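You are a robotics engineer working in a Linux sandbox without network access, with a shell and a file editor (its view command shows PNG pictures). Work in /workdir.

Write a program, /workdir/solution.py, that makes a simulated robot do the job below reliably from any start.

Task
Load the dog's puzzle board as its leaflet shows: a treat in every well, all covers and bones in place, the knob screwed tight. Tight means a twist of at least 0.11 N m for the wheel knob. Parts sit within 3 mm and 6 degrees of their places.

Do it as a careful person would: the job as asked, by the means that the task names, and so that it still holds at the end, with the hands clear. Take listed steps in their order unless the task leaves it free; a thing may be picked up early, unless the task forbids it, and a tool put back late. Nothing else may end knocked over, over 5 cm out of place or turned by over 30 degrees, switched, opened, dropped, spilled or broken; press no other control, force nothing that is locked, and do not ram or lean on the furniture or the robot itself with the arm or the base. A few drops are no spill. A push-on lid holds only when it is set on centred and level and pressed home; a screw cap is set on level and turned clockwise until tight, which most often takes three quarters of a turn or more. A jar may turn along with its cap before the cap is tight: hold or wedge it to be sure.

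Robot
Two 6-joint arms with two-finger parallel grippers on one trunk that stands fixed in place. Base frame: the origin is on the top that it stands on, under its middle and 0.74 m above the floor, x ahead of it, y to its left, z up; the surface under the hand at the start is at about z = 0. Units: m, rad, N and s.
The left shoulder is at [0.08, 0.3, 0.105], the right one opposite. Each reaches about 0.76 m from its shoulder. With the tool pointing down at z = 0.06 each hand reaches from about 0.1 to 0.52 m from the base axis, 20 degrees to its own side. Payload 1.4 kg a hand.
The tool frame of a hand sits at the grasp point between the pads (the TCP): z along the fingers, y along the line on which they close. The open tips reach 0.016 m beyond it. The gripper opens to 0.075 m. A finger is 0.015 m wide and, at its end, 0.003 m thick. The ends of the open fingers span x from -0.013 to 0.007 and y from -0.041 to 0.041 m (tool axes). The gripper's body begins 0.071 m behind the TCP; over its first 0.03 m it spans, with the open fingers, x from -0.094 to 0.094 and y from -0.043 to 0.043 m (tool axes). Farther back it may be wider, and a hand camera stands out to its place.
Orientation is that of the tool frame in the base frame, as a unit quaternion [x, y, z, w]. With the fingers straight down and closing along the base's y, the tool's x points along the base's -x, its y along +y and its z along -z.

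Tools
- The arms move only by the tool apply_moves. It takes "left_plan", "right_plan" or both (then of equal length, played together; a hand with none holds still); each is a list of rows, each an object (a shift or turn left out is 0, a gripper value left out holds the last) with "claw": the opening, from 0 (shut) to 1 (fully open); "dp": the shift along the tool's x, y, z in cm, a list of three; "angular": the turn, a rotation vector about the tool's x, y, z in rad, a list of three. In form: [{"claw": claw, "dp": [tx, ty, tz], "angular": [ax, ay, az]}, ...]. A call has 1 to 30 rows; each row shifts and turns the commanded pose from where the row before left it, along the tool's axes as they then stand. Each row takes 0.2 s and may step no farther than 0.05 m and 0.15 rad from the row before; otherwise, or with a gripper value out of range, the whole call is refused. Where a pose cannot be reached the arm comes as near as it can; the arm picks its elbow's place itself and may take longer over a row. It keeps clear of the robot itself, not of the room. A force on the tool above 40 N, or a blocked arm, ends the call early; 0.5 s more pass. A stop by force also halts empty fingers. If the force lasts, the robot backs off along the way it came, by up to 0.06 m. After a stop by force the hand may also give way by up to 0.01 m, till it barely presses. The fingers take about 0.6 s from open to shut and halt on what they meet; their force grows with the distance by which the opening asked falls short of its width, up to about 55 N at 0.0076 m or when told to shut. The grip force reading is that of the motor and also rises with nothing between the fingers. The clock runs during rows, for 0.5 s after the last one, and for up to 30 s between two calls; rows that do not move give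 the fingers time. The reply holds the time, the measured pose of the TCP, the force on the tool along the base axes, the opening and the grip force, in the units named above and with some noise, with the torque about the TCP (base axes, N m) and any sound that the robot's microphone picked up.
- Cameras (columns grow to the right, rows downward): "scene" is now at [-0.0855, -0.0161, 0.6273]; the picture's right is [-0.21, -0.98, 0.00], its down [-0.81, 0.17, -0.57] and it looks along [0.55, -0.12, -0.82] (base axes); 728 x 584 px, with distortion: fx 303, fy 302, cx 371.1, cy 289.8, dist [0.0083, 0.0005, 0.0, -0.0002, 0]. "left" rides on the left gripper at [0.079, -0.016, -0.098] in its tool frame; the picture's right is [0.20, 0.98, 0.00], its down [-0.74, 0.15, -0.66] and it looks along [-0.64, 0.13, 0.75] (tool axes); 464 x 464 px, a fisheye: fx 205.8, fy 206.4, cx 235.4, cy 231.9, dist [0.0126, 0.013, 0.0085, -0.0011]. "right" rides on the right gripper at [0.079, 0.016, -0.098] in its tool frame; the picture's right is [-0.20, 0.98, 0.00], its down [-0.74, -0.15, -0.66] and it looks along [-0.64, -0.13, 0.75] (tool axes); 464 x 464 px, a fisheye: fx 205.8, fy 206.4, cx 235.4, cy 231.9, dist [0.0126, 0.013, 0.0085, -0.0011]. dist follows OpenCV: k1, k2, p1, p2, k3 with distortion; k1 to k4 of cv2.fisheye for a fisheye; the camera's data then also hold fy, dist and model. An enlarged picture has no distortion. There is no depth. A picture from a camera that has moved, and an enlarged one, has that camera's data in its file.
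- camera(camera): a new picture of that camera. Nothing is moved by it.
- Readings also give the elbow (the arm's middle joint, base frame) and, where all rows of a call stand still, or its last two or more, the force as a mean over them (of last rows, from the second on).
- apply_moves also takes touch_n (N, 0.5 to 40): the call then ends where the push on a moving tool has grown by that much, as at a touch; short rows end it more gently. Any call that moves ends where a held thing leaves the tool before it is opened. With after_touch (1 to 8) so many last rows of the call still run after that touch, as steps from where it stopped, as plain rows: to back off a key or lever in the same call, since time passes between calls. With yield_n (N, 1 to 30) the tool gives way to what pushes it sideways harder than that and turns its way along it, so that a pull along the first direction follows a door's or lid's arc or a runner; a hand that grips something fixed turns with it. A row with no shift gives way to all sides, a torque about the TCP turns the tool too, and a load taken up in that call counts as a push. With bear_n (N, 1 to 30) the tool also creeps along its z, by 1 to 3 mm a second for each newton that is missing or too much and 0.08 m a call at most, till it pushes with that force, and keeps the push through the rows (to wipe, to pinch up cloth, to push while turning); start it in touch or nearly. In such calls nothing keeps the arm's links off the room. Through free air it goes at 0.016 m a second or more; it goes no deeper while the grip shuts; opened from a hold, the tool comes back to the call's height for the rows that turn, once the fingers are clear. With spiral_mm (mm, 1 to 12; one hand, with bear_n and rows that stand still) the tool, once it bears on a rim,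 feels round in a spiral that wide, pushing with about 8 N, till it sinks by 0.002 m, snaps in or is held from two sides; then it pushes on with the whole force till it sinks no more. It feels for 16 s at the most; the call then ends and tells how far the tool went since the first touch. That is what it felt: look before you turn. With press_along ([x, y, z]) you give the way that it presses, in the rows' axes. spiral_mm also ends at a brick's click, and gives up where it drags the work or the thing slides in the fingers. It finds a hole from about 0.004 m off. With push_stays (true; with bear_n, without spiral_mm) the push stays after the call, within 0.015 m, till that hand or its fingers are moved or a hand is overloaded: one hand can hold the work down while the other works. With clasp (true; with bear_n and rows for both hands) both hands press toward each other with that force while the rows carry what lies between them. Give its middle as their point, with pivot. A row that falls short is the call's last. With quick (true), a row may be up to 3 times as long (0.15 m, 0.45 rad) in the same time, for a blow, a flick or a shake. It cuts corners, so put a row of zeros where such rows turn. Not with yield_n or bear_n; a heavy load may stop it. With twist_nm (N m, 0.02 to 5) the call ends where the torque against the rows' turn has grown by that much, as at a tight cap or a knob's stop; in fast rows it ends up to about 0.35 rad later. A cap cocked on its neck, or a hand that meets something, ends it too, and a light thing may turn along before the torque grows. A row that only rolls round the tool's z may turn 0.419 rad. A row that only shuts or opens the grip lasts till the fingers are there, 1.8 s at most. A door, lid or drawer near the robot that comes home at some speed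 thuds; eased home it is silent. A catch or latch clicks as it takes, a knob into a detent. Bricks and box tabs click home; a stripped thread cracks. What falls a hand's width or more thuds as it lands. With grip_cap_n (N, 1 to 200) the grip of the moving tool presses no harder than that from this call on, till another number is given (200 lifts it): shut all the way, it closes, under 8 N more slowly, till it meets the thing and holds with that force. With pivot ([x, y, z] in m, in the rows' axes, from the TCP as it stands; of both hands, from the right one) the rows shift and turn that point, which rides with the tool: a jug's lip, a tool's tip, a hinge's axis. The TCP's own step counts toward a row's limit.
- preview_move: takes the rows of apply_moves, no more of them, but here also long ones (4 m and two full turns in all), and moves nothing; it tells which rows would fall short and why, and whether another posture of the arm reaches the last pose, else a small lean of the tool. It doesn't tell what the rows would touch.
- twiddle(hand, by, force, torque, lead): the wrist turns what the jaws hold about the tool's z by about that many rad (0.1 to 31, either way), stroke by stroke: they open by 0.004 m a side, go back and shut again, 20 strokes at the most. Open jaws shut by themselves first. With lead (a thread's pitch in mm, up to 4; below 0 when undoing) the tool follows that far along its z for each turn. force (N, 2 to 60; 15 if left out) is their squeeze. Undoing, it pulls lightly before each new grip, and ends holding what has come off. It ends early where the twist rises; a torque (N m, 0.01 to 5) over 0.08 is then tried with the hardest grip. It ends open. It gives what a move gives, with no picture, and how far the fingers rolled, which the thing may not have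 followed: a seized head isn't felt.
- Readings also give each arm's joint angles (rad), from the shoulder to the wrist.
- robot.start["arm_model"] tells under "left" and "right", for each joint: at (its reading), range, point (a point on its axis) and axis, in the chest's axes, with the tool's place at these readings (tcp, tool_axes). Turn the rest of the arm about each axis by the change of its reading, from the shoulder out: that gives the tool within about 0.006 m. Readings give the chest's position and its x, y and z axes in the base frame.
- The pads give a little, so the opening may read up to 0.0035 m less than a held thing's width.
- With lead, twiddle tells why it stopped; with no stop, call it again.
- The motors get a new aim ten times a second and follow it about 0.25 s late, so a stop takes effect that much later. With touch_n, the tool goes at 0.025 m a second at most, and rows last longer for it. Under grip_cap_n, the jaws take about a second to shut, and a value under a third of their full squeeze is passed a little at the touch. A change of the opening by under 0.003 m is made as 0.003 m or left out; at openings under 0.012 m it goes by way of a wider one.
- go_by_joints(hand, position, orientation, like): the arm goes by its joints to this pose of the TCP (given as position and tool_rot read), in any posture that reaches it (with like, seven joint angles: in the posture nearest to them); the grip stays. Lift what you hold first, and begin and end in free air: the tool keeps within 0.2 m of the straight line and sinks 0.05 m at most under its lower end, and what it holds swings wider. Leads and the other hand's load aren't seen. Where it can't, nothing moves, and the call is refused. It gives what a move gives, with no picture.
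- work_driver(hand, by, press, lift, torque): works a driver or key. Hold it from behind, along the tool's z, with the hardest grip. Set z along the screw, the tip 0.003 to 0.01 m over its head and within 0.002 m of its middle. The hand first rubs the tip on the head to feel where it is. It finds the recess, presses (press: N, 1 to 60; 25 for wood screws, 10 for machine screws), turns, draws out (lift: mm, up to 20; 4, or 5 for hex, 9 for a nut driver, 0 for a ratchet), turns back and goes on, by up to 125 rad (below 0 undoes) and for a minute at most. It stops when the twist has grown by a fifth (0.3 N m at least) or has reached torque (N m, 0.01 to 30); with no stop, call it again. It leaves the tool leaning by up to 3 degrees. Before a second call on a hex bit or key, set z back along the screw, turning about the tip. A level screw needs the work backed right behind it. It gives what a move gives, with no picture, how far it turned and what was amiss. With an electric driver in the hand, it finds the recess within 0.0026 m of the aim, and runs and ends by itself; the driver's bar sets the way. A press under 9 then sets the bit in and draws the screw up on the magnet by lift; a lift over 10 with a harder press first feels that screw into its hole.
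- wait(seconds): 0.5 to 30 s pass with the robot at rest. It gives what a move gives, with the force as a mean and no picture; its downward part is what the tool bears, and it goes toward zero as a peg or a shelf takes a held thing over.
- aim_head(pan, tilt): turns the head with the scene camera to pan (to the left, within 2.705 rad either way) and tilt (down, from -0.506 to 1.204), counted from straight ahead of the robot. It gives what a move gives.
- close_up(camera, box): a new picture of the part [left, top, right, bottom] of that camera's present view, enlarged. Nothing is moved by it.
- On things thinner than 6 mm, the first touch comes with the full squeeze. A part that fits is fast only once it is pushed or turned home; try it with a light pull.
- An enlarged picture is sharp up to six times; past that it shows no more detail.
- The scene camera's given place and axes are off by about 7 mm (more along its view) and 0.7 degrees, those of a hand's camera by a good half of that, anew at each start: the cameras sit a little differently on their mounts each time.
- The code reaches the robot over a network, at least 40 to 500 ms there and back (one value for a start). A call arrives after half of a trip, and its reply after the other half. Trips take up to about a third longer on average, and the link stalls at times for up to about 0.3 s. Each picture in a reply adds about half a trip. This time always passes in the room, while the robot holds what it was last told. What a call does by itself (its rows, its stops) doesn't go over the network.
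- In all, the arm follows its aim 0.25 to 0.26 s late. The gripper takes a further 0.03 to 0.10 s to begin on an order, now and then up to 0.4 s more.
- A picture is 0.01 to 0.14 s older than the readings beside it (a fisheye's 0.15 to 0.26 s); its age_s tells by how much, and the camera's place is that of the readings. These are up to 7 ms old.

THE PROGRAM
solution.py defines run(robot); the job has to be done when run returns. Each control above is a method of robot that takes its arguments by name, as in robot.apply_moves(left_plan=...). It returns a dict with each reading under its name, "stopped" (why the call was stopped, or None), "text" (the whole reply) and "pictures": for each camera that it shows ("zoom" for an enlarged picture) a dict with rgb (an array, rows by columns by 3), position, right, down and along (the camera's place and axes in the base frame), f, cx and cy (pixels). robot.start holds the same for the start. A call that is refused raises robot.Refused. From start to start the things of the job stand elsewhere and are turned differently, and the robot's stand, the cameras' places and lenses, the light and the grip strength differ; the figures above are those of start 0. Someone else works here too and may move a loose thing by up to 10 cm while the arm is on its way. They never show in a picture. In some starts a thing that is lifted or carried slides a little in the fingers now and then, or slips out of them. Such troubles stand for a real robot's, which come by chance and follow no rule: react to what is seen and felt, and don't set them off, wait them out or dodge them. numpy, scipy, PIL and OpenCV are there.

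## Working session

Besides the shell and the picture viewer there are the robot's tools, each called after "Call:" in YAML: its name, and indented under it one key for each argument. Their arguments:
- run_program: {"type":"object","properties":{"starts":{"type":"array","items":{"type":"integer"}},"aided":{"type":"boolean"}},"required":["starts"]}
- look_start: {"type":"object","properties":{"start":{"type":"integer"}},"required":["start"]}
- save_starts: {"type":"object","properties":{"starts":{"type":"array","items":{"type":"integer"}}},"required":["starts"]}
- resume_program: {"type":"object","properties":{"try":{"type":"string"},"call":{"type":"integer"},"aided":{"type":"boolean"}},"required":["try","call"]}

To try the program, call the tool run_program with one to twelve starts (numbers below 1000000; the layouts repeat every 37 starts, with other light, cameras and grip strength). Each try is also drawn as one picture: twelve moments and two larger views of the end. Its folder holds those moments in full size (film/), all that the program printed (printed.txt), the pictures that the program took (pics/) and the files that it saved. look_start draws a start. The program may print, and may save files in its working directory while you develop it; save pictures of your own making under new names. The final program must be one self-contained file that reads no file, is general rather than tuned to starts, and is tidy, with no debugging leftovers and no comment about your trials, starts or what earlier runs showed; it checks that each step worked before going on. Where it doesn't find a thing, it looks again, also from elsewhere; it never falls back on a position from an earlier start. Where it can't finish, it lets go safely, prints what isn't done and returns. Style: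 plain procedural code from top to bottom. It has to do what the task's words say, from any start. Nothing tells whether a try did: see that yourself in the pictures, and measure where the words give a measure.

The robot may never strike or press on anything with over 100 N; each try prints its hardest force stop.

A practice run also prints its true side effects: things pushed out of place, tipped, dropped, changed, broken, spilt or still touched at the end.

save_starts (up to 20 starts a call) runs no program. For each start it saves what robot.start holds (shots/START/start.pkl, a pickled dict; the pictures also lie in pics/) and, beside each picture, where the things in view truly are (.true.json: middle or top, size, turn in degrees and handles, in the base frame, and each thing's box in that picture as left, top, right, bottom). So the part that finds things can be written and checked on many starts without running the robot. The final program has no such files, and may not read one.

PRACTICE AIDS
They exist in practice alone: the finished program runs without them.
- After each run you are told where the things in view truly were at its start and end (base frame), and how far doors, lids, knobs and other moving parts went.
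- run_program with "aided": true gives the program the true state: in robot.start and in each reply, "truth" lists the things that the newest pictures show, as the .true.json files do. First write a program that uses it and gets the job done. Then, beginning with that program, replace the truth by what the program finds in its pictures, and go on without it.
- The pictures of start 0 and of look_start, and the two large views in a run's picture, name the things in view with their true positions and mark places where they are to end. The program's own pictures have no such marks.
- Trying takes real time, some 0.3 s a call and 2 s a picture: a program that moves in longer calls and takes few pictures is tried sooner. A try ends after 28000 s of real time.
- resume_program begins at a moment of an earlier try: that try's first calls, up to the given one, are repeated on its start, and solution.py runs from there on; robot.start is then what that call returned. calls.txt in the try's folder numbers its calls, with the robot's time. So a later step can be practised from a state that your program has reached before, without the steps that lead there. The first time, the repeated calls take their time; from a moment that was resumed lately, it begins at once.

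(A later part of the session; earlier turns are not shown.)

```bash
cd /workdir && cat src/d_look.py
```

```text
# ---------------------------------------------------------------- looking

def photograph(S, camera, points=None):
    """A camera's picture or, with points, an enlarged one that just holds them."""
    robot = S['robot']
    eye, fingers = S.get('head'), []
    if camera in HANDS:
        tool = tool_now(S, camera)
        eye = tool @ mount(camera, S['errors'][camera])
        leeway = box((-3, 3), (-3, 3), (-3, 3))[:, None] * MM
        fingers = [apply(tool, (finger(side, S['now'][camera + '_grip_width']) + leeway).reshape(-1, 3)) for side in (-1, 1)]
    if points is None:
        raw = robot.camera(camera=camera)['pictures'][camera]
    else:
        lens = S['lenses'][camera]
        size = np.array(lens['rgb'].shape[1::-1])
        uv = project(lens, apply(inv(eye), points))
        half = np.clip((np.ptp(uv, axis=0) / size).max(), 0.14, 0.7) * size / 2
        middle = np.clip((uv.max(0) + uv.min(0)) / 2, half, size - half)
        raw = robot.close_up(camera=camera, box=[int(v) for v in (*(middle - half), *(middle + half))])['pictures']['zoom']
    pic = develop(raw, S['gains'][camera], eye, fingers)
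    if fingers: pic.update(hand=camera, opening=S['now'][camera + '_grip_width'], tool=tool)  #DBG
    S['pics'] = S.get('pics', 0) + 1; pic['n'] = S['pics']  #DBG
    if S['board'] is not None:
        pic['board_pose'] = S['board']
        pic['uncovered'] = 1 - shadow(pic, [apply(part['pose'], solid) for part in S['parts']
                                            for solid in SOLIDS[part['kind']]])
    return pic


def slab(T, half, low, high):
    return apply(T, box((-half[0], half[0]), (-half[1], half[1]), (low, high)))


def move_board(S, T):
    """Notes where the board now lies, and with it all that is in place on it."""
    S['board'] = upright(T[:2, 3], BOARD_TOP, yaw_of(T))
    for part in S['parts']:
        if part['place']:
            part['pose'] = S['board'] @ part['place']['rest']


def best_alignment(pic, guesses, spread, reaches):
    """Of some guesses at the board's pose in the camera, the one that fits best once refined, and how well."""
    best = (None, 0.0)
    for guess in guesses:
        T, fitting, wanted = align([pic], board_edges, guess, guess, spread, np.eye(4), reaches)
        if fitting / max(wanted, 150) > best[1]:
            best = (T, fitting / max(wanted, 150))
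    return best


def board_from_head(S):
    """The board's pose in the head camera's frame, or None."""
    pic = photograph(S, 'scene')
    spots = [spot_slab(pic, 2 * colour(pic, 'board') - colour(pic, 'wood'), BOARD_HALF, BOARD_TOP)]
    for spot in spots + ([S['board']] if S['board'] is not None else []):
        zoom = photograph(S, 'scene', slab(spot, BOARD_HALF + 0.025, -BOARD_TOP, POST_TOP))
        zoom.pop('uncovered', None)
        guesses = [guess for turn in (0, np.pi) for askew in (-3 * DEG, 0, 3 * DEG) for guess in
                   board_guesses(zoom, inv(zoom['pose']) @ spot @ upright((0, 0), 0, turn + askew), 1.5 * DEG, 0.25 * DEG)[:1]]
        T, fit = best_alignment(zoom, guesses, np.array([0.02, 0.02, 0.015, DEG, DEG, 5 * DEG]), (10, 6, 4, 3, 2, 2))
        log('  board from head', fit); keep(S, 'headboard', zoom, board=T)  #DBG
        if fit > 0.5:
            return T
    return None


def board_from_hand(S, pics, near):
    """The board's pose as a hand's pictures show it, truest at the pose near in its frame; or None."""
    eye = pics[0]['pose']
    prior = inv(eye) @ S['board']
    spread = np.array([0.01, 0.01, 1.5 * MM, 0.3 * DEG, 0.3 * DEG, 3 * DEG])
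    T, fitting, wanted = align(pics[:1], board_edges, prior, prior, spread, near, (7, 4, 2.5, 2))
    if fitting < max(0.55 * wanted, 40):
        log('      board search', fitting, wanted)  #DBG
        T, _ = best_alignment(pics[0], board_guesses(pics[0], prior, 7 * DEG, DEG), 2 * spread, (10, 6, 4, 2.5))
        if T is None:
            return None
    T, fitting, wanted = align(pics, board_edges, T, prior, spread, near, (3, 2, 2))
    log('      board', fitting, wanted, untwist(inv(prior @ near) @ T @ near) / np.repeat([MM, DEG], 3))  #DBG
    keep(S, 'handboard', pics[0], board=T)  #DBG
    if fitting < max(0.55 * wanted, 40):
        return None
    move_board(S, eye @ T)
    return eye @ T


def new_part(kind, T):
    return dict(kind=kind, pose=T, place=None, grip=None)


def identify(S, camera, sort, xy, z):
    """The part of a sort that a camera sees near xy at height z, upright, askew or fallen over; or None."""
    zoom = photograph(S, camera, envelope(sort, upright(xy, z), 12 * MM))
    uneven = z > TRAY_FLOOR or sort != 'treat' and ground(S, xy[None], PARTS[sort]['radius'])[0] > 0
    best, part = GOOD_FIT, None
    for kind in PARTS:
        if sort_of(kind) == sort and best < 0.85:
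            T, fit = fit_standing(zoom, kind, xy, z)
            T = upright(T[:2, 3], T[2, 3], yaw_of(T))
            if uneven and (kind == sort or fit > 0.3):
                guesses = [upright(at, z, yaw_of(T) + turn) for at in (xy, T[:2, 3]) for turn in np.array([0, 20, -20]) * DEG]
                T, fit = fit_askew(zoom, kind, guesses, T, fit)
            log('    spot', kind, camera, xy / MM, z / MM, 'fit', fit, versus(S, kind, T)); keep(S, 'spot', zoom, kind=kind, T=T, fit=fit, xy=xy, z=z) if kind == sort or fit > 0.45 else None  #DBG
            if fit - 0.12 * (kind in FALLS) > best:
                best, part = fit - 0.12 * (kind in FALLS), new_part(kind, T)
    return part


def loose_parts(S, camera, pic, sort, near, count, reach=None):
    """Up to count loose parts of a sort that a picture shows, within reach of the place near."""
    radius = PARTS[sort]['radius']
    xs, ys = (MAP_X, MAP_Y) if reach is None else [(at - reach - radius, at + reach + radius) for at in near]
    spots = []
    for level in (0.0, BOARD_TOP):
        for score, xy in spot_parts(pic, sort, level, xs, ys):
            z = ground(S, xy[None], 0.5 * radius)[0]
            on_board = (abs(local(S['board'], xy)) < BOARD_HALF).all()
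            taken = any(part['place'] and part['kind'] == sort and distance(xy, part['pose'][:2, 3]) < 1.3 * radius
                        for part in S['parts'])
            if on_board == (level > 0) and not taken:
                on_tray = sort == 'treat' and (z > 0 or on_board)
                spots.append((score + 0.5 * on_tray - distance(xy, near) * (0.4 if reach is None else 6), xy, z))
    found = []
    for _, xy, z in sorted(spots, key=lambda spot: -spot[0])[:count + 4]:
        if len(found) < count and all(distance(xy, other['pose'][:2, 3]) > radius for other in found):
            part = identify(S, camera, sort, xy, z)
            if part and not any(is_same(part, other) for other in found):
                found.append(part)
    return found


def is_same(part, other):
    """Whether two sightings are of one and the same part."""
    sort = sort_of(part['kind'])
    return sort_of(other['kind']) == sort and apart(part['pose'], other['pose']) < 1.4 * PARTS[sort]['radius']


def forget(S, part):
    """Strikes a part that isn't where it was from the list."""
    S['parts'] = [other for other in S['parts'] if other is not part]


def loose_ones(S, sort):
    return [part for part in S['parts'] if sort_of(part['kind']) == sort and not part['place']]


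def missing(S, sort):
    """How many parts of a sort are not accounted for."""
    return max(PARTS[sort]['count'] - sum(sort_of(part['kind']) == sort for part in S['parts']), 0)


def map_clutter(S, pic):
    """Maps how deep each spot of the table lies inside anything that is no thing of the job."""
    known = [slab(S['board'], BOARD_HALF + 5 * MM, -BOARD_TOP, 0), slab(S['tray'], TRAY_HALF + 10 * MM, 0, TRAY_RIM)]
    known += [envelope(part['kind'], part['pose'], 5 * MM) for part in S['parts']]
    bare, places = from_above(pic, np.maximum(colour(pic, 'table'), shadow(pic, known)), 0.0, MAP_CELL)
    strange = cv2.morphologyEx(np.uint8(bare < 0.5), cv2.MORPH_CLOSE, np.ones((3, 3)))
    strange = cv2.morphologyEx(strange, cv2.MORPH_OPEN, np.ones((3, 3))) > 0
    sideways = places[0, :, 1]
    open_top = sideways[(~strange)[(places[:, 0, 0] > 0.2) & (places[:, 0, 0] < 0.55)].mean(0) > 0.25]
    S['walls'] = (min(open_top.min(), -0.385), max(open_top.max(), 0.385))
    regions = ndimage.label(~strange)[0]
    strange |= np.bincount(regions.ravel())[regions] * MAP_CELL ** 2 < 0.03
    strange &= (places[..., 0] > 0.17) | (abs(places[..., 1]) > 0.38)
    S['clutter'] = (ndimage.distance_transform_edt(strange) - ndimage.distance_transform_edt(~strange)) * MAP_CELL
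    log('  walls', S['walls']); keep(S, 'map', pic, clutter=S['clutter'], known=known)  #DBG


def survey(S, trusted=None):
    """Looks over the table with the head camera; the part trusted has just been seen from nearer."""
    if S['out']:
        park(S, S['out'])
    T = board_from_head(S)
    if T is None and S['board'] is None:
        raise Unfinished('the board was not found')
    if T is not None:
        move_board(S, S['head'] @ T)
    pic = photograph(S, 'scene')
    S['tray'] = raised(spot_slab(pic, colour(pic, 'bone'), TRAY_HALF, TRAY_RIM), -TRAY_RIM)
    log('  survey board', versus(S, 'board', S['board']), 'tray', S['tray'][:2, 3] / MM, yaw_of(S['tray']) / DEG)  #DBG
    S['parts'] = [part for part in S['parts'] if part['place'] or part is S['held'] or part is trusted]
    for sort in SORTS:
        count = missing(S, sort)
        again = [part for part in loose_ones(S, sort) if part is trusted]
        if count:
            found = loose_parts(S, 'scene', pic, sort, S['board'][:2, 3], count + len(again))
            S['parts'] += [part for part in found if not any(is_same(part, other) for other in again)][:count]
    map_clutter(S, pic)
    log('  survey found', {kind: sum(p['kind'] == kind for p in S['parts']) for kind in PARTS if kind in SORTS or any(p['kind'] == kind for p in S['parts'])})  #DBG


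def search(S, sort):
    """Looks for the missing parts of a sort with each hand, all over its reach."""
    for hand in HANDS:
        for swing in np.array([0, -35, -70, 35, 70]) * DEG * SIDE[hand]:
            for radius in (0.22, 0.42):
                T = pose(rz(swing) @ ry(np.pi - 10 * DEG), FOOT[hand] + rz(swing) @ [radius, 0, 0.09])
                if missing(S, sort) and strain(S, hand, T[None], FULL_OPENING, 0)[0] < 3:
                    travel(S, hand, joints_for(S, hand, T), FULL_OPENING)
                    known = loose_ones(S, sort)
                    found = loose_parts(S, hand, photograph(S, hand), sort, T[:2, 3], len(known) + 1, 0.2)
                    S['parts'] += [part for part in found if not any(is_same(part, other) for other in known)]


# ---------------------------------------------------------------- looking at a place

def same_way(kind, T, like):
    """The pose T of a part, turned by whole periods so as to lie nearest to the pose like."""
    return turned(T, wrap(yaw_of(T) - yaw_of(like), PARTS[kind]['period']) + yaw_of(like) - yaw_of(T))


def near(S, part, place):
    """Whether a part lies on a place of its kind, or on the way into it."""
    return (part['kind'] == place['kind'] and part['pose'][2, 3] > TRAY_RIM
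            and min(apart(part['pose'], S['board'] @ T) for T in place['way']) < PARTS[part['kind']]['radius'])


def filled(S, place):
    return any(part['place'] is place for part in S['parts'])


def sits(kind, T, rest):
    """Whether a part at the pose T lies as it does at the pose rest."""
    off = untwist(inv(rest) @ same_way(kind, T, rest))
    if kind == 'treat':
        return np.hypot(*off[:2]) < WELL_RADIUS - PARTS[kind]['radius'] + 1.5 * MM and off[2] < 4 * MM
    return np.hypot(*off[:2]) < 2.2 * MM and abs(off[2]) < 2.2 * MM and np.linalg.norm(off[3:]) < 4 * DEG


def lying(S, camera, place):
    """The pose, in the board's frame, of the part that a camera sees on a place or on the way into it; or None."""
    kind, rest = place['kind'], place['rest']
    zoom = photograph(S, camera, np.vstack([envelope(kind, S['board'] @ T, 10 * MM) for T in place['way']]))
    board = S['board'] if camera == 'scene' else board_from_hand(S, [photograph(S, camera), zoom], rest)
    if board is None:
        return None
    zoom['board_pose'] = board
    spread = np.array([5 * MM, 5 * MM, 0.3 * MM, 0.3 * DEG, 0.3 * DEG, 10 * DEG if PARTS[kind]['period'] else 0.01 * DEG])
    T, fit = fit_part(zoom, kind, [board @ rest], spread, slack=4 * MM)
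    neighbours = [apply(board @ part['place']['rest'], solid) for part in S['parts'] for solid in SOLIDS[part['kind']]
                  if part['place'] and part['place'] is not place and part['kind'] != 'treat']
    if kind in ('cup', 'slider') and covers(zoom, kind, board @ rest, neighbours):
        along = (inv(board @ rest) @ T)[1, 3] if kind == 'slider' and fit > CLOSE_FIT else 0.0
        log('     covers', fit, untwist(inv(board @ rest) @ T) / np.repeat([MM, DEG], 3))  #DBG
        T, fit = board @ rest @ shift(0, min(along, 0.0), 0), 1.0
    short_of = place['way'][::4] + [raised(place['release'], h) for h in np.linspace(0, place['lift'], 4)]
    T, fit = fit_askew(zoom, kind, [board @ guess for guess in short_of], T, fit)
    log('     check', camera, place['name'], fit, untwist(inv(board @ rest) @ T) / np.repeat([MM, DEG], 3), versus(S, kind, T)); keep(S, 'check', zoom, kind=kind, T=T, fit=fit, prior=board @ rest)  #DBG
    return inv(board) @ T if fit > GOOD_FIT else None


def inspect(S, camera, place):
    """Looks at a place and lists the part that lies there, as in place if it sits right. Gives that part, or None."""
    kind = place['kind']
    T = lying(S, camera, place)
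    S['parts'] = [part for part in S['parts'] if not near(S, part, place)]
    if T is None:
        return None
    part = new_part(kind, S['board'] @ T)
    S['parts'].append(part)
    if sits(kind, T, place['rest']) and (kind != 'knob' or S['tight']):
        part['place'] = place
    if not part['place']: log('   NOT SEATED', place['name'])  #DBG
    return part


def look_at(S, place):
    """Takes either hand over a place, turned a new way each time, and inspects it from there."""
    tools = (S['board'] @ raised(place['rest'], LOOK + RECESS) @ GRIPS[place['kind']]).reshape(-1, 4, 4)
    costs = np.array([strain(S, hand, tools, FULL_OPENING, 0) for hand in HANDS])
    costs += np.pi - np.arccos(tools[:, 2, 2]) + S['dice'].uniform(0, 0.5, costs.shape)
    side, k = np.unravel_index(costs.argmin(), costs.shape)
    if np.isfinite(costs[side, k]) and travel(S, HANDS[side], above(S, HANDS[side], tools[k], 0), FULL_OPENING):
        inspect(S, HANDS[side], place)


# ---------------------------------------------------------------- learning the arms' errors

def viewpoints(S, hand, count):
    """Safe and widely different postures in which the hand's camera has a good view of the board."""
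    dice = S['dice']
    tools = np.array([pose(rz(yaw) @ ry(np.pi - 25 * DEG * tilt) @ rx(15 * DEG * side),
                           [*(S['board'][:2, 3] + 0.3 * np.array([x, y])), 0.145 + 0.02 * z])
                      for yaw, (x, y, z, tilt, side) in zip(dice.uniform(-np.pi, np.pi, 4000), dice.uniform(-1, 1, (4000, 5)))])
    tools = tools[joint_room(backward(hand, tools)) > 0.12]
    tools = tools[strain(S, hand, raised(tools, -0.04), FULL_OPENING, 0.04) < 1.2]
    seen = spread_out(np.linalg.inv(tools @ mount(hand, ERRORS_MEAN)), apply(S['board'], BOARD_POINTS[::5]))
    away = np.linalg.norm(seen, axis=2)
    clear = (seen[..., 2] > 0.6 * away) & (seen[..., 1] < 0.1 * away)
    view = (clear * ramp(away, 0.45, 0.25)).mean(1)
    postures = backward(hand, tools[np.argsort(-view)[:max(len(view) // 3, count)]])
    chosen = list(postures[:1])
    while 0 < len(chosen) < min(count, len(postures)):
        gaps = np.linalg.norm((postures[:, None] - np.array(chosen)) * [1.5, 1, 1, 1.5, 3, 0.7], axis=2).min(1)
        chosen.append(postures[gaps.argmax()])
    log('  viewpoints', hand, len(view), np.sort(view)[[-1, -max(len(view) // 3, 1)]])  #DBG
    return chosen


def fit_errors(S, hands, views):
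    """Finds the errors of these arms, and the board's place, that best explain the views."""
    board = S['board']
    size = len(ERRORS_MEAN)

    def unpack(x):
        errors = {hand: ERRORS_MEAN + ERRORS_SPREAD * x[3 + k * size:3 + (k + 1) * size] for k, hand in enumerate(hands)}
        return errors, board @ upright(0.01 * x[:2], 0, DEG * x[2])

    def misfits(x):
        errors, placed = unpack(x)
        gaps = np.array([untwist(inv(placed @ eye) @ true_tool(hand, errors[hand], q, load) @ mount(hand, errors[hand]))
                         for hand, q, load, eye in views]) / np.repeat([0.5 * MM, 0.12 * DEG], 3)
        return gaps / (1 + (gaps ** 2).mean(1, keepdims=True) / 9) ** 0.25

    start = np.concatenate([np.zeros(3)] + [(S['errors'][hand] - ERRORS_MEAN) / ERRORS_SPREAD for hand in hands])
    x = least_squares(lambda x: np.r_[x, misfits(x).ravel()], start, method='lm', ftol=1e-3).x
    errors, placed = unpack(x)
    S['errors'].update(errors)
    move_board(S, placed)
    return np.sqrt((misfits(x) ** 2).mean(1))


def board_views(S, hand):
    """Looks at the board from many postures, learning on the way. Stops early if it is missed twice running."""
    views, missed = [], 0
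    for posture in viewpoints(S, hand, 14):
        travel(S, hand, np.clip(posture - S['errors'][hand][:6], JOINT_LOW, JOINT_HIGH), FULL_OPENING)
        pic = photograph(S, hand)
        guesses = board_guesses(pic, inv(pic['pose']) @ S['board'], (10 if len(views) < 3 else 5) * DEG, DEG)
        T, fit = best_alignment(pic, guesses, np.repeat([0.03, 5 * DEG], 3), (14, 10, 7, 5, 3, 2, 2))
        log('   view', hand, posture, 'fit', fit, T is not None and untwist(inv(S['board'] @ inv(T)) @ pic['pose']) / np.repeat([MM, DEG], 3)); keep(S, 'calib', pic, board=T)  #DBG
        missed = 0 if fit > 0.6 else missed + 1
        if not missed:
            q = joints_now(S, hand)
            views.append((hand, q, loads(hand, q), inv(T)))
            fit_errors(S, [hand], views)
        if len(views) == 10 or missed == 2:
            break
    park(S, hand)
    return views


def calibrate(S):
    """Learns each arm's errors from views of the board, and the head camera's from the board's place."""
    views = {}
    seen = board_from_head(S)
    for _ in range(7):
        hand = next(hand for hand in HANDS if hand not in views)
        S['errors'][hand] = ERRORS_MEAN.copy()
        views[hand] = board_views(S, hand)
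        before, seen = seen, board_from_head(S)
        corners = [slab(T, BOARD_HALF, 0, 0)[:, :2] for T in (before, seen) if T is not None]
        if len(corners) < 2 or abs(corners[0] - corners[1]).max() > 3 * MM:
            views = {}
            survey(S)
        elif len(views[hand]) < 6:
            del views[hand]
            move_board(S, S['head'] @ seen)
        elif len(views) == len(HANDS):
            misfit = fit_errors(S, HANDS, views['left'] + views['right'])
            log('  calibrated', misfit, versus(S, 'board', S['board'])); [log('   ', h, S['errors'][h][:6] / DEG, S['errors'][h][17:20] / MM) for h in HANDS]  #DBG
            S['head'] = S['board'] @ inv(seen)
            return
    raise Unfinished('the hand cameras could not measure the board')
```

```bash
cd /workdir && sed -n 1,330p src/e_task.py
```

```text
# ---------------------------------------------------------------- planning

TILTS = np.array([0, 8, -8, 16, -16, 23, -23, 29, -29, 35, -35]) * DEG
STEEP_TILTS = np.array([25, -25, 33, -33, 40, -40, 46, -46]) * DEG
TURN_STEP = 10 * DEG
TURNS = np.arange(36) * TURN_STEP
LOOK = 45 * MM
FINGER_GAP = 7 * MM
PAD = np.array([-1 * MM, 0, FINGER_END - 4 * MM])


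def places():
    """Where the parts go, in the leaflet's order and the board's frame.

    A part is lined up to within play at lift over release, lowered to release, and takes its way to rest."""
    def place(kind, name, xy, z, play, hover=3 * MM, rest=None):
        release = upright(xy, z)
        rest = release if rest is None else rest
        way = list(np.linspace(release, rest, int(np.linalg.norm(rest - release) / (2 * MM)) + 1))
        return dict(kind=kind, name=name, release=release, way=way, rest=rest, lift=hover - z, play=play)

    found = [place('treat', f'treat {k + 1}', well, (0 if k < 3 else -RECESS) - 1 * MM, 1.2 * MM,
                   rest=upright(well, -depth)) for k, (well, depth) in enumerate(WELLS)]
    found.append(place('wheel', 'wheel', POST, 0.0, 0.35 * MM, POST_TOP + 2.5 * MM))
    found.append(place('knob', 'knob', POST, KNOB_ON, 0.4 * MM, POST_TOP + 2.5 * MM, upright(POST, KNOB_HOME)))
    found += [place('cup', f'cup {k + 1}', seat, -RECESS, 0.35 * MM) for k, seat in enumerate(SEATS)]
    found += [place('slider', f'slider {k + 1}', (x, TRACK_MOUTH), -RECESS, 0.45 * MM, rest=upright((x, TRACK_END), -RECESS))
              for k, x in enumerate(TRACKS)]
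    found += [place('bone', f'bone {k + 1}', (x, TRACK_MOUTH), -RECESS, 0.6 * MM) for k, x in enumerate(TRACKS)]
    return found


def grips(kind):
    """The tool's poses in a part's frame with which it may be gripped, by tilt and by turn."""
    table = np.zeros((len(TILTS), len(TURNS), 4, 4))
    for i, tilt in enumerate(TILTS):
        height = PARTS[kind]['tip'] + 4 * MM * np.cos(tilt) + 7 * MM * abs(np.sin(tilt))
        for k, turn in enumerate(TURNS):
            R = rz(turn) @ ry(np.pi - tilt)
            pad = [0, -15 * MM * np.sin(turn) if kind == 'bone' else 0, height]
            table[i, k] = pose(R, pad - R @ PAD)
    return table


GRIPS = {kind: grips(kind) for kind in PARTS}


def grip_width(kind, grip):
    """What the fingers hold; a bone is taken end to end or across the two lobes at one end."""
    return 39 * MM if kind == 'bone' and abs(grip[0, 1]) > 0.7 else PARTS[kind]['width']


def like_turns(kind):
    """The turns, in steps, that leave a part the same."""
    return np.arange(0, len(TURNS), max(round(PARTS[kind]['period'] / TURN_STEP), 1))


def clearing(kind):
    """How far the fingers rise from their grip on a part until they are clear of it."""
    return PARTS[kind]['height'] - PARTS[kind]['tip'] + 4 * MM


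def grip_strain(S, hand, part, T, gap=FINGER_GAP, rise=0.0):
    """The strain of each grip on a part at the pose T, by tilt and by turn."""
    kind = part['kind']
    cost = strain(S, hand, (T @ GRIPS[kind]).reshape(-1, 4, 4), PARTS[kind]['width'] + 2 * gap,
                  max(rise, clearing(kind)), part)
    cost = cost.reshape(len(TILTS), len(TURNS))
    if kind == 'bone':
        cost += np.where(abs(np.sin(2 * TURNS)) > 0.01, np.inf, 1.5 * abs(np.sin(TURNS)))
    if kind in FALLS and PARTS[kind]['period']:
        cost += np.where(abs(np.sin(TURNS)) > 0.01, np.inf, 0)
    return cost


def place_strain(S, hand, part, place):
    """The strain of each grip at a place, with all that has to be done there.

    A slider is best held across its track, where it has little play: that way it can't swing in the fingers."""
    cost = grip_strain(S, hand, part, S['board'] @ place['release'], 3 * MM, place['lift'])
    if part['kind'] == 'slider':
        cost = np.maximum(cost, grip_strain(S, hand, part, S['board'] @ place['rest'], 3 * MM)) + 2 * np.cos(TURNS) ** 2
    if part['kind'] == 'knob':
        cost = np.max([np.roll(cost, k, 1) for k in range(7)], 0)
    return cost


def best_grip(kind, taking, giving):
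    """The least strain of a carry between two poses with these strains, and the grip that has it."""
    total = taking + np.min([np.roll(giving, -k, 1) for k in like_turns(kind)], 0) + (TILTS[:, None] / (14 * DEG)) ** 2
    i, k = np.unravel_index(total.argmin(), total.shape)
    return total[i, k], GRIPS[kind][i, k]


def free_spots(S, part):
    """Level, empty places where a part can be set down for a while, those amid the arms first."""
    shape = PARTS[part['kind']]
    if sort_of(part['kind']) == 'treat':
        xy = apply(S['board'], box(np.arange(-145, 150, 10), np.arange(-65, 66, 13), [0]) * MM)[:, :2]
        z, room = BOARD_TOP, shape['radius'] + 3 * MM
    else:
        xy = box(np.arange(0.15, 0.5, 0.02), np.arange(-0.44, 0.45, 0.02), [0])[:, :2]
        z, room = 0.0, shape['radius'] + 20 * MM
    around = xy[:, None] + np.vstack([ring(r, count=16) for r in np.linspace(0, room, 4)])[:, :2]
    free = (abs(skyline(S, around, 0.0, part) - z) < 0.5 * MM).all(1)
    free &= sample(S['clutter'], ((around - [MAP_X[0], MAP_Y[0]]) / MAP_CELL)[..., ::-1]).max(1) < 0
    xy = xy[free]
    spots = []
    for k in np.argsort(distance(xy, (0.2, 0.0))):
        if len(spots) < 12 and all(distance(xy[k], T[:2, 3]) > (0.03 if z else 0.07) for T in spots):
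            spots.append(upright(xy[k], z))
    return spots


def leftover(kind, grip):
    """For each steep tilt of the hand, the price of how far a fallen part in this grip is then from its next stance.

    One that is on its head goes onto its side first."""
    lie = PARTS[kind]['lie']
    leans = np.array([lean_of(ry(np.pi - tilt) @ (inv(grip) @ lie)[:3, :3]) for tilt in STEEP_TILTS])
    return ((leans - (0 if PARTS[kind]['period'] else np.pi / 2)) / (12 * DEG)) ** 2


def plan(S, part, place):
    """The strain, hand and grip of the best way to a place, and the spot of a stop on the way if it needs one.

    For a fallen part it is the best way to right it."""
    kind = part['kind']
    taking = {hand: grip_strain(S, hand, part, part['pose']) for hand in HANDS}
    if kind in FALLS:
        giving = np.array([[leftover(kind, grip).min() for grip in row] for row in GRIPS[kind]])
        costs = np.array([taking[hand] + giving + (TILTS[:, None] / (30 * DEG)) ** 2 for hand in HANDS])
        side, i, k = np.unravel_index(costs.argmin(), costs.shape)
        return costs[side, i, k], GRIPS[kind][i, k], HANDS[side], None
    giving = {hand: place_strain(S, hand, part, place) for hand in HANDS}
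    best = min(((*best_grip(kind, taking[hand], giving[hand]), hand, None) for hand in HANDS), key=lambda way: way[0])
    stop_price = 3.0 + 3.0 * part.get('stops', 0)
    for spot in free_spots(S, part) if best[0] > stop_price else []:
        tables = None
        for k in range(0, round(PARTS[kind]['period'] / TURN_STEP) or 1, 3):
            if tables is None or kind == 'bone':
                there = {hand: grip_strain(S, hand, part, turned(spot, TURNS[k])) for hand in HANDS}
                tables = there
            else:
                there = {hand: np.roll(tables[hand], -k, 1) for hand in HANDS}
            onward = min(best_grip(kind, there[hand], giving[hand])[0] for hand in HANDS)
            for hand in HANDS:
                cost, grip = best_grip(kind, taking[hand], there[hand])
                if cost + onward + stop_price < best[0]:
                    best = (cost + onward + stop_price, grip, hand, turned(spot, TURNS[k]))
    return best


def choose(S, place):
    """The loose part to take next, with its plan: one that lies on the place first, then one that has strayed."""
    loose = loose_ones(S, place['kind'])
    if not loose:
        raise Unfinished(f'no loose {place["kind"]} was found')
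    strayed = [part for part in loose if part['pose'][2, 3] > TRAY_RIM or part['kind'] in FALLS]
    there = [part for part in loose if near(S, part, place)]
    for group in [there] if there else [strayed, loose[:3], loose]:
        ways = [(*plan(S, part, place), part) for part in group]
        cost, grip, hand, spot, part = min(ways, key=lambda way: way[0], default=[np.inf] * 5)
        if np.isfinite(cost):
            log('  plan', part['kind'], hand, cost, 'tilt', (np.pi - lean_of(grip)) / DEG, 'turn', np.arctan2(-grip[0, 1], grip[1, 1]) / DEG, 'from', part['pose'][:3, 3] / MM, 'via', spot is not None and spot[:3, 3] / MM)  #DBG
            return part, hand, grip, spot
    raise Unfinished(f'the {place["kind"]} is out of reach')


def best_turn(S, hand, part, poses):
    """Of the turns that leave the held part the same, the one that suits the hand best at these poses; or None."""
    turns = TURNS[like_turns(part['kind'])]
    opening = part['width'] + 6 * MM
    cost = np.max([strain(S, hand, np.array([turned(T, turn) @ part['grip'] for turn in turns]), opening,
                          clearing(part['kind']), part, 0.4)
                   for T in poses], 0)
    cost = cost + 0.02 * np.array([abs(wrap(yaw_of(poses[0]) + turn - yaw_of(part['pose']))) for turn in turns])
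    return turns[cost.argmin()] if np.isfinite(cost.min()) else None


# ---------------------------------------------------------------- picking up and setting down

def withdraw(S, hand, rise):
    """Lifts the tool straight up by rise, and on to the height from which it looks."""
    tool = tool_now(S, hand)
    path = [joints_for(S, hand, raised(tool, share * rise)) for share in (0.15, 0.4, 0.7, 1.0)]
    path = list(np.clip(path, JOINT_LOW, JOINT_HIGH))
    follow(S, hand, path + list(np.linspace(path[-1], above(S, hand, tool, LOOK), 3)[1:]))


def find_again(S, hand, part):
    """Measures a loose part from above. Tells whether it still lies about where it was last seen."""
    kind, expected = part['kind'], part['pose']
    found = loose_parts(S, hand, photograph(S, hand), sort_of(kind), expected[:2, 3], 1, 0.13)
    if not found:
        forget(S, part)
        return False
    part['kind'] = found[0]['kind']
    part['pose'] = same_way(part['kind'], found[0]['pose'], expected)
    if (part['kind'] != kind or apart(part['pose'], expected) > 15 * MM
            or abs(wrap(yaw_of(part['pose']) - yaw_of(expected))) > 10 * DEG):
        log('   MOVED', kind, (part['pose'][:3, 3] - expected[:3, 3]) / MM)  #DBG
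        survey(S, part)
        return False
    return True


def take_hold(S, hand, part, grip):
    """Measures a part from close by and grips it. Tells whether it is held; if not, the hand has drawn back."""
    kind, seen = part['kind'], part['pose']
    part['width'] = grip_width(kind, grip)
    straight(S, hand, raised(seen @ grip, clearing(kind)), opening=part['width'] + 2 * FINGER_GAP)
    zoom = photograph(S, hand, envelope(kind, seen, 8 * MM))
    spread = np.array([0.01, 0.01, 1 * MM, 0.2 * DEG, 0.2 * DEG, 10 * DEG if PARTS[kind]['period'] else 1e-3])
    T, fit = fit_part(zoom, kind, [seen], spread, slack=5 * MM)
    log('    near look', fit, (T[:3, 3] - seen[:3, 3]) / MM, versus(S, kind, T)); keep(S, 'near', zoom, kind=kind, T=T, fit=fit)  #DBG
    if fit > GOOD_FIT:
        settle(S, hand, T @ grip, 1 * MM, 3)
        miss = untwist(inv(T @ grip) @ tool_now(S, hand))
        if np.hypot(*miss[:2]) < 3 * MM and abs(miss[2]) < 5 * MM:
            width = jaws(S, hand, 0, PARTS[kind]['force'])
            log('    gripped', width / MM, S['now'][hand + '_gripper_force'])  #DBG
            if abs(width - part['width'] + 1 * MM) < 4.5 * MM:
                centred = inv(tool_now(S, hand)) @ T
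                centred[1, 3] = 0
                part['grip'] = inv(centred)
                S['held'] = part
                return holding(S, hand)
            jaws(S, hand, part['width'] + 2 * FINGER_GAP)
    log('   NO GRIP', kind)  #DBG
    S['shunned'][hand].append(seen @ grip)
    withdraw(S, hand, clearing(kind))
    return False


def holding(S, hand):
    """Whether the part is still in the fingers; one that has slipped out is no longer known."""
    part = S['held']
    if part is None:
        return False
    part['pose'] = tool_now(S, hand) @ inv(part['grip'])
    if S['now'][hand + '_grip_width'] > 0.6 * part['width']:
        return True
    log('   LOST', part['kind'], S['now'][hand + '_grip_width'], part['pose'][:3, 3] / MM)  #DBG
    S['held'] = None
    forget(S, part)
    return False


def measure_held(S, hand, zoom, least=0.0):
    """Finds how the part sits in the fingers; a swing of less than least is put down to the picture."""
    part = S['held']
    kind, tool = part['kind'], tool_now(S, hand)
    prior = tool @ inv(part['grip'])
    pivot = part['grip'] @ shift(*PAD)
    spin = 3 * DEG if PARTS[kind]['period'] else 0.01 * DEG
    spread = np.array([1.5 * MM, 1.5 * MM, 0.5 * MM, 0.4 * DEG, 1 * DEG, spin])
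    T, fit = fit_part(zoom, kind, [prior], spread, pivot, 3 * MM)
    if fit < CLOSE_FIT:
        for slid in np.array([0, 3, 6, -3]) * MM:
            for swung in np.array([0, 5, -5, 10, -10, 16, -16]) * DEG:
                guess = prior @ pivot @ twist([0, 0, slid, 0, swung, 0]) @ inv(pivot)
                other, other_fit = fit_part(zoom, kind, [guess], spread * [2, 1, 3, 1, 3, 1], pivot, 4 * MM)
                if other_fit > fit + 0.1:
                    T, fit = other, other_fit
            if fit > CLOSE_FIT:
                break
        log('      held search')  #DBG
    log('      held', fit, untwist(inv(prior @ pivot) @ T @ pivot) / np.repeat([MM, DEG], 3)); keep(S, 'held', zoom, kind=kind, T=T, fit=fit, prior=prior)  #DBG
    part['pose'] = T if fit > GOOD_FIT and lean_of(inv(prior) @ T) >= least else prior
    part['grip'] = inv(part['pose']) @ tool


def let_go(S, hand, gap=3 * MM):
    """Opens the fingers a little and lifts them clear."""
    part = S['held']
    part['pose'] = tool_now(S, hand) @ inv(part['grip'])
    S['held'] = None
    jaws(S, hand, part['width'] + 2 * gap)
    withdraw(S, hand, clearing(part['kind']))


def set_down(S, hand, spot):
    """Sets the held part down on a free spot."""
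    part = S['held']
    turn = best_turn(S, hand, part, [spot])
    if turn is None:
        return False
    spot = turned(spot, turn)
    travel(S, hand, above(S, hand, spot @ part['grip'], 25 * MM))
    if holding(S, hand):
        measure_held(S, hand, photograph(S, hand, envelope(part['kind'], part['pose'], 10 * MM)))
        settle(S, hand, spot @ part['grip'], 2 * MM, 2)
    if holding(S, hand):
        let_go(S, hand, 5 * MM)
        part['pose'] = upright(part['pose'][:2, 3], spot[2, 3], yaw_of(part['pose']))
        part['stops'] = part.get('stops', 0) + 1
    return True


def stand_up(S, hand):
    """Tips the fallen part in the fingers toward upright, low over a free spot, and lets it go there."""
    part = S['held']
    kind, spots = part['kind'], free_spots(S, part)
    points = np.vstack([apply(inv(part['grip']), np.vstack(SOLIDS[kind])), finger(1, 0)]) - PAD
    tools, prices = [], []
    for tilt, price in zip(STEEP_TILTS, leftover(kind, part['grip'])):
        R = ry(np.pi - tilt)
        over = pose(R, [0, 0, 2.5 * MM - (points @ R[2]).min()] - R @ PAD)
        tools += [turned(spot, yaw) @ over for spot in spots for yaw in TURNS[::3]]
        prices += [price] * (len(tools) - len(prices))
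    costs = prices + strain(S, hand, np.reshape(tools, (-1, 4, 4)), part['width'] + 2 * FINGER_GAP, clearing(kind), part)
    if np.isfinite(costs).any():
        tool = tools[costs.argmin()]
        log('   stand up', kind, costs.min(), 'at', tool[:3, 3] / MM, 'lean', lean_of(tool @ inv(part['grip']) @ PARTS[kind]['lie']) / DEG, 'tilt', 180 - lean_of(tool) / DEG)  #DBG
        travel(S, hand, above(S, hand, tool, 30 * MM))
        if holding(S, hand):
            settle(S, hand, tool, 2 * MM, 2)
        if holding(S, hand):
            let_go(S, hand, FINGER_GAP)
            forget(S, part)


def put_aside(S, hand):
    """Frees the hand by setting what it holds on any free spot or, failing that, on what lies under it."""
    if holding(S, hand):
        part = S['held']
        if not any(set_down(S, hand, turned(spot, yaw)) for spot in free_spots(S, part) for yaw in TURNS[::9]):
            below = skyline(S, part['pose'][None, :2, 3], PARTS[part['kind']]['radius'], part)[0]
            straight(S, hand, raised(tool_now(S, hand), below - part['pose'][2, 3]))
```

```bash
cd /workdir && sed -n 331,640p src/e_task.py
```

```text
            let_go(S, hand)
            forget(S, part)


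# ---------------------------------------------------------------- fitting a part in

def sight(S, hand, target, least=0.0):
    """Measures board and held part in one view. Gives the board's pose and how the part lies against target in it."""
    part = S['held']
    both = np.vstack([envelope(part['kind'], T, 8 * MM) for T in (part['pose'], S['board'] @ target)])
    pics = [photograph(S, hand), photograph(S, hand, both)]
    board = board_from_hand(S, pics, target)
    if board is None:
        return None, None
    pics[1]['board_pose'] = board
    measure_held(S, hand, pics[1], least)
    miss = untwist(inv(board @ target) @ part['pose'])
    log('     miss', miss / np.repeat([MM, DEG], 3))  #DBG
    return board, miss


def line_up(S, hand, over, play):
    """Brings the held part to a pose in the board's frame. Gives the board's pose as last seen, or None."""
    part = S['held']
    board = None
    for look in range(8):
        if not holding(S, hand):
            return None
        board, miss = sight(S, hand, over)
        if board is None:
            return None
        aside = np.hypot(*miss[:2])
        if aside < play * (1 + look / 5) and abs(miss[2]) < 2.5 * MM and np.linalg.norm(miss[3:]) < 1.5 * DEG:
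            break
        if aside > 12 * MM:
            travel(S, hand, above(S, hand, board @ over @ part['grip'], 15 * MM))
        elif not settle(S, hand, board @ over @ part['grip'], play):
            return None
    return board


def sink(S, hand, board, target, enough):
    """Pushes the held part lightly down to a pose in the board's frame, nudging and wiggling it off a rim.

    Tells whether it is seen to end upright and less than enough above that pose. Down in its track a
    slider's outline runs into the dark gap beside it, so there only a plain swing in the fingers is believed."""
    part = S['held']
    nudge = np.zeros(2)
    for push, wiggle in np.array([(6, 0), (8, 1.5), (9, 3), (9, 3)]) * MM:
        deep = raised(board @ target, -push) @ part['grip']
        path = [deep]
        if wiggle:
            aside = shift(*(tool_now(S, hand) - deep)[:2, 3] + nudge, 0) @ deep
            path = [raised(aside, push - 2 * MM), aside] + [shift(*point) @ deep for point in ring(wiggle, count=8)] + path
        press(S, hand, path)
        if not holding(S, hand):
            return False
        board, miss = sight(S, hand, target, 7 * DEG if part['kind'] == 'slider' else 0.0)
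        if board is None:
            return False
        level = np.linalg.norm(miss[3:]) < 4 * DEG
        if level and miss[2] < 0.7 * min(enough, 4 * MM):
            return True
        nudge = (board @ target)[:2, :2] @ (30 * MM * np.array([miss[4], -miss[3]]) - 2 * miss[:2])
        nudge *= min(1, 7 * MM / np.linalg.norm(nudge))
    return miss[2] < enough and (level or part['kind'] == 'wheel')


def fit_in(S, hand, place):
    """Carries the held part to its place and lowers it in. Tells whether it went in."""
    part = S['held']
    kind = part['kind']
    poses = [place['release']]
    if kind == 'slider':
        poses.append(place['rest'])
    if kind == 'knob':
        poses += [turned(place['release'], -turn) for turn in TURNS[1:7]]
    for _ in range(4):
        turn = best_turn(S, hand, part, [S['board'] @ T for T in poses]) if holding(S, hand) else None
        if turn is None:
            return False
        target = turned(place['release'], turn)
        over = raised(target, place['lift'])
        miss = untwist(inv(S['board'] @ over) @ part['pose'])
        if np.hypot(*miss[:2]) > 10 * MM or abs(miss[5]) > 5 * DEG:
            travel(S, hand, above(S, hand, S['board'] @ over @ part['grip'], 15 * MM))
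        board = line_up(S, hand, over, place['play'])
        if not holding(S, hand):
            return False
        if board is None:
            survey(S)
        elif kind == 'treat':
            settle(S, hand, board @ target @ part['grip'], 1.5 * MM, 3)
            return holding(S, hand)
        elif sink(S, hand, board, target, {'wheel': POST_TOP - 8 * MM, 'knob': 2.6 * MM}.get(kind, 4 * MM)):
            return True
        elif holding(S, hand):
            log('   STUCK', place['name'])  #DBG
            straight(S, hand, raised(tool_now(S, hand), (board @ over - part['pose'])[2, 3] + 5 * MM))
    return False


def caught(S, part, place):
    """Whether a part has gone so far into its place that it has to be taken on and can't be lifted."""
    T = inv(S['board']) @ part['pose']
    x, y, z = (T - place['release'])[:3, 3]
    if part['kind'] == 'slider':
        return abs(x) < 5 * MM and z < 7 * MM and 6 * MM < y < 0.06 or sits('slider', T, place['release'])
    return part['kind'] == 'knob' and np.hypot(x, y) < 5 * MM and z < 3 * MM


def slide(S, hand, goal):
    """Slides the held slider along its track to y = goal, in steps too short to shove the board.

    Tells whether it got there."""
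    start = tool_now(S, hand)
    way = goal - local(S['board'], (start @ inv(S['held']['grip']))[:2, 3])[1]
    along = np.sign(way) * S['board'][:3, 1]
    gone, stalls = 0.0, 0
    while gone < abs(way) - 0.5 * MM and stalls < 2:
        press(S, hand, [shift(*along * min(gone + 11 * MM, abs(way) + 6 * MM)) @ raised(start, -1 * MM)], 4 * MM)
        before, gone = gone, (tool_now(S, hand) - start)[:3, 3] @ along
        stalls = stalls + 1 if gone < before + 1.5 * MM else 0
    log('     slid', gone / MM, 'of', way / MM)  #DBG
    return gone > abs(way) - 3 * MM


def push_home(S, hand):
    """Lets the held slider drop flat and pushes it under the rails; if it jams, it is drawn back."""
    jaws(S, hand, PARTS['slider']['width'] + 4 * MM)
    jaws(S, hand, 0, 8)
    if not slide(S, hand, TRACK_END):
        slide(S, hand, TRACK_MOUTH)


def stroke_yaws(S, hand, yaw):
    """The held knob's yaws in the board's frame, clockwise, on the longest stroke through yaw that the hand can make."""
    part = S['held']
    yaws = yaw - np.arange(-40, 41) * 5 * DEG
    tools = np.array([S['board'] @ upright(POST, KNOB_HOME, a) @ part['grip'] for a in yaws])
    cost = strain(S, hand, tools, part['width'] + 2 * FINGER_GAP, KNOB_ON - KNOB_HOME, part, 0.8)
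    runs = ndimage.label((cost < min(cost[40], 5) + 2.5) | (yaws == yaws[40]))[0]
    return yaws[runs == runs[40]]


def turn_knob(S, hand, tools, limit=None):
    """Turns the knob through a list of tool poses. Gives how many were passed and the twist against the last.

    With a limit it goes step by step and stops where the twist reaches that; else a rise of the twist ends it."""
    path = [joints_for(S, hand, T) for T in tools]
    aim = None
    for steps in [path] if limit is None else [[q] for q in path]:
        ran = follow(S, hand, steps, aim=aim, twist_nm=TIGHT if limit is None else 3 * TIGHT)
        aim = steps[-1] if ran else None
        felt = S['now'][hand + '_moment'][2]
        if limit is not None and (felt >= limit or not ran):
            break
    passed = 1 + int(np.argmin([abs(q - joints_now(S, hand)).max() for q in path]))
    if aim is not None:
        follow(S, hand, [joints_now(S, hand)], aim=aim)
    return passed, felt


def screw_on(S, hand):
    """Turns the knob, held on the post, clockwise stroke by stroke. Tells whether it got tight."""
    part = S['held']
    start = inv(S['board']) @ part['pose']
    yaw = yaw_of(start)
    yaws = stroke_yaws(S, hand, yaw)
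    stroke = yaws[yaws < yaw - DEG]
    turns, idle, limit = 0.0, [0.05], None

    def tool_at(yaw, push=0.0):
        height = max(min(start[2, 3], KNOB_ON) - THREAD_PITCH * turns, KNOB_HOME)
        return S['board'] @ upright(POST, height - push, yaw) @ part['grip']

    for _ in range(70 if len(yaws) > 6 else 0):
        if len(stroke):
            passed, felt = turn_knob(S, hand, [tool_at(a, 2 * MM) for a in stroke], limit)
            turns += passed * 5 / 360
            log('     stroke', passed * 5, 'of', len(stroke) * 5, 'turns', turns, 'felt', felt, limit, S['now'][hand + '_contact_force'], versus(S, 'knob', tool_now(S, hand) @ inv(part['grip'])))  #DBG
            yaw = stroke[passed - 1]
            if limit is not None and felt >= limit:
                return True
            limit = np.median(idle) + TIGHT if passed < len(stroke) - 1 or felt > np.median(idle) + 0.5 * TIGHT else None
            idle.append(np.clip(felt, 0, 0.15))
        if turns > 11:
            break
        jaws(S, hand, part['width'] + 2 * FINGER_GAP)
        follow(S, hand, [joints_for(S, hand, tool_at(a)) for a in yaws[yaws > yaw - DEG][::-1]])
        board_from_hand(S, [photograph(S, hand)], upright(POST, KNOB_HOME))
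        settle(S, hand, tool_at(yaws[0]), 1 * MM, 3)
        if abs(jaws(S, hand, 0, PARTS['knob']['force']) - part['width']) > 4 * MM:
            break
        stroke = yaws[1:] if limit is None else yaws[1:13]
    return False


# ---------------------------------------------------------------- the job

def attempt(S, place):
    """One go at a place: fetches a part or takes up the one that lies there, fits it in and inspects it."""
    kind = place['kind']
    part, hand, grip, spot = choose(S, place)
    expected = part['pose']
    if not travel(S, hand, above(S, hand, expected @ grip, LOOK), FULL_OPENING):
        forget(S, part)
        return
    if near(S, part, place):
        part = inspect(S, hand, place)
        if part is None or part['place']:
            return
        part['pose'] = same_way(kind, part['pose'], expected)
    elif not find_again(S, hand, part):
        return
    begun = caught(S, part, place)
    if not take_hold(S, hand, part, grip):
        return
    if not begun:
        withdraw(S, hand, clearing(part['kind']))
        if part['kind'] in FALLS and holding(S, hand):
            stand_up(S, hand)
        if spot is not None and holding(S, hand):
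            set_down(S, hand, spot)
        if part['kind'] in FALLS or spot is not None or not fit_in(S, hand, place):
            put_aside(S, hand)
            return
    if kind == 'slider':
        push_home(S, hand)
    if kind == 'knob':
        S['tight'] = screw_on(S, hand)
    let_go(S, hand)
    inspect(S, hand, place)


def load(S, place):
    """Puts a part in its place and makes sure of it, looking and trying again where that goes wrong."""
    kind = place['kind']
    for _ in range(12):
        checkpoint(S, place['name'])  #DBG
        if missing(S, kind):
            survey(S)
            inspect(S, 'scene', place)
        if missing(S, kind):
            look_at(S, place)
            search(S, kind)
        if not filled(S, place):
            attempt(S, place)
        if filled(S, place):
            return
    raise Unfinished(f'the {place["name"]} would not go in')


def audit(S, stage):
    """Looks over some places once more, from the head and in doubt from nearer, and puts right what can be."""
    checkpoint(S, 'audit')  #DBG
    survey(S)
    for place in stage:
        inspect(S, 'scene', place)
    for place in stage:
        if not filled(S, place):
            look_at(S, place)
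        if not filled(S, place) and place['kind'] != 'wheel':
            load(S, place)


def prepare(S):
    """Clears the head camera's view, finds the things and learns the arms' errors."""
    if RESUME: return  #DBG
    robot = S['robot']
    S['lenses'] = robot.start['pictures']
    S['gains'] = {camera: cast_gains(raw) for camera, raw in S['lenses'].items()}
    for hand in HANDS:
        park(S, hand)
    order(S, 'aim_head', pan=0.0, tilt=1.0)
    S['head'] = given_pose(robot.camera(camera='scene')['pictures']['scene'])
    survey(S)
    calibrate(S)
    survey(S)


def run(robot):
    S = dict(robot=robot, now=robot.start, errors={hand: ERRORS_MEAN.copy() for hand in HANDS}, places=places(),
             shunned={hand: [] for hand in HANDS}, board=None, parts=[], held=None, out=None, tight=False,
             dice=np.random.default_rng(0))
    if RESUME: resumed(S)  #DBG
    trouble = 'not seen to sit right'
    try:
        prepare(S)
        for stage in (S['places'][:len(WELLS)], S['places'][len(WELLS):]):
            if RESUME and stage[0]['kind'] == 'treat' and filled(S, S['places'][7]): continue  #DBG
            for place in stage:
                if RESUME and filled(S, place): continue  #DBG
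                load(S, place)
            audit(S, stage)
    except (Unfinished, robot.Refused) as reason:
        trouble = reason
    if S['out']:
        put_aside(S, S['out'])
        park(S, S['out'])
    undone = [place['name'] for place in S['places'] if not filled(S, place)]
    if undone:
        log('UNFINISHED', undone, trouble)  #DBG
        print(f'Not done: {", ".join(undone)} ({trouble}).')
    log('END', S['now']['time_s'], time.process_time())  #DBG
```

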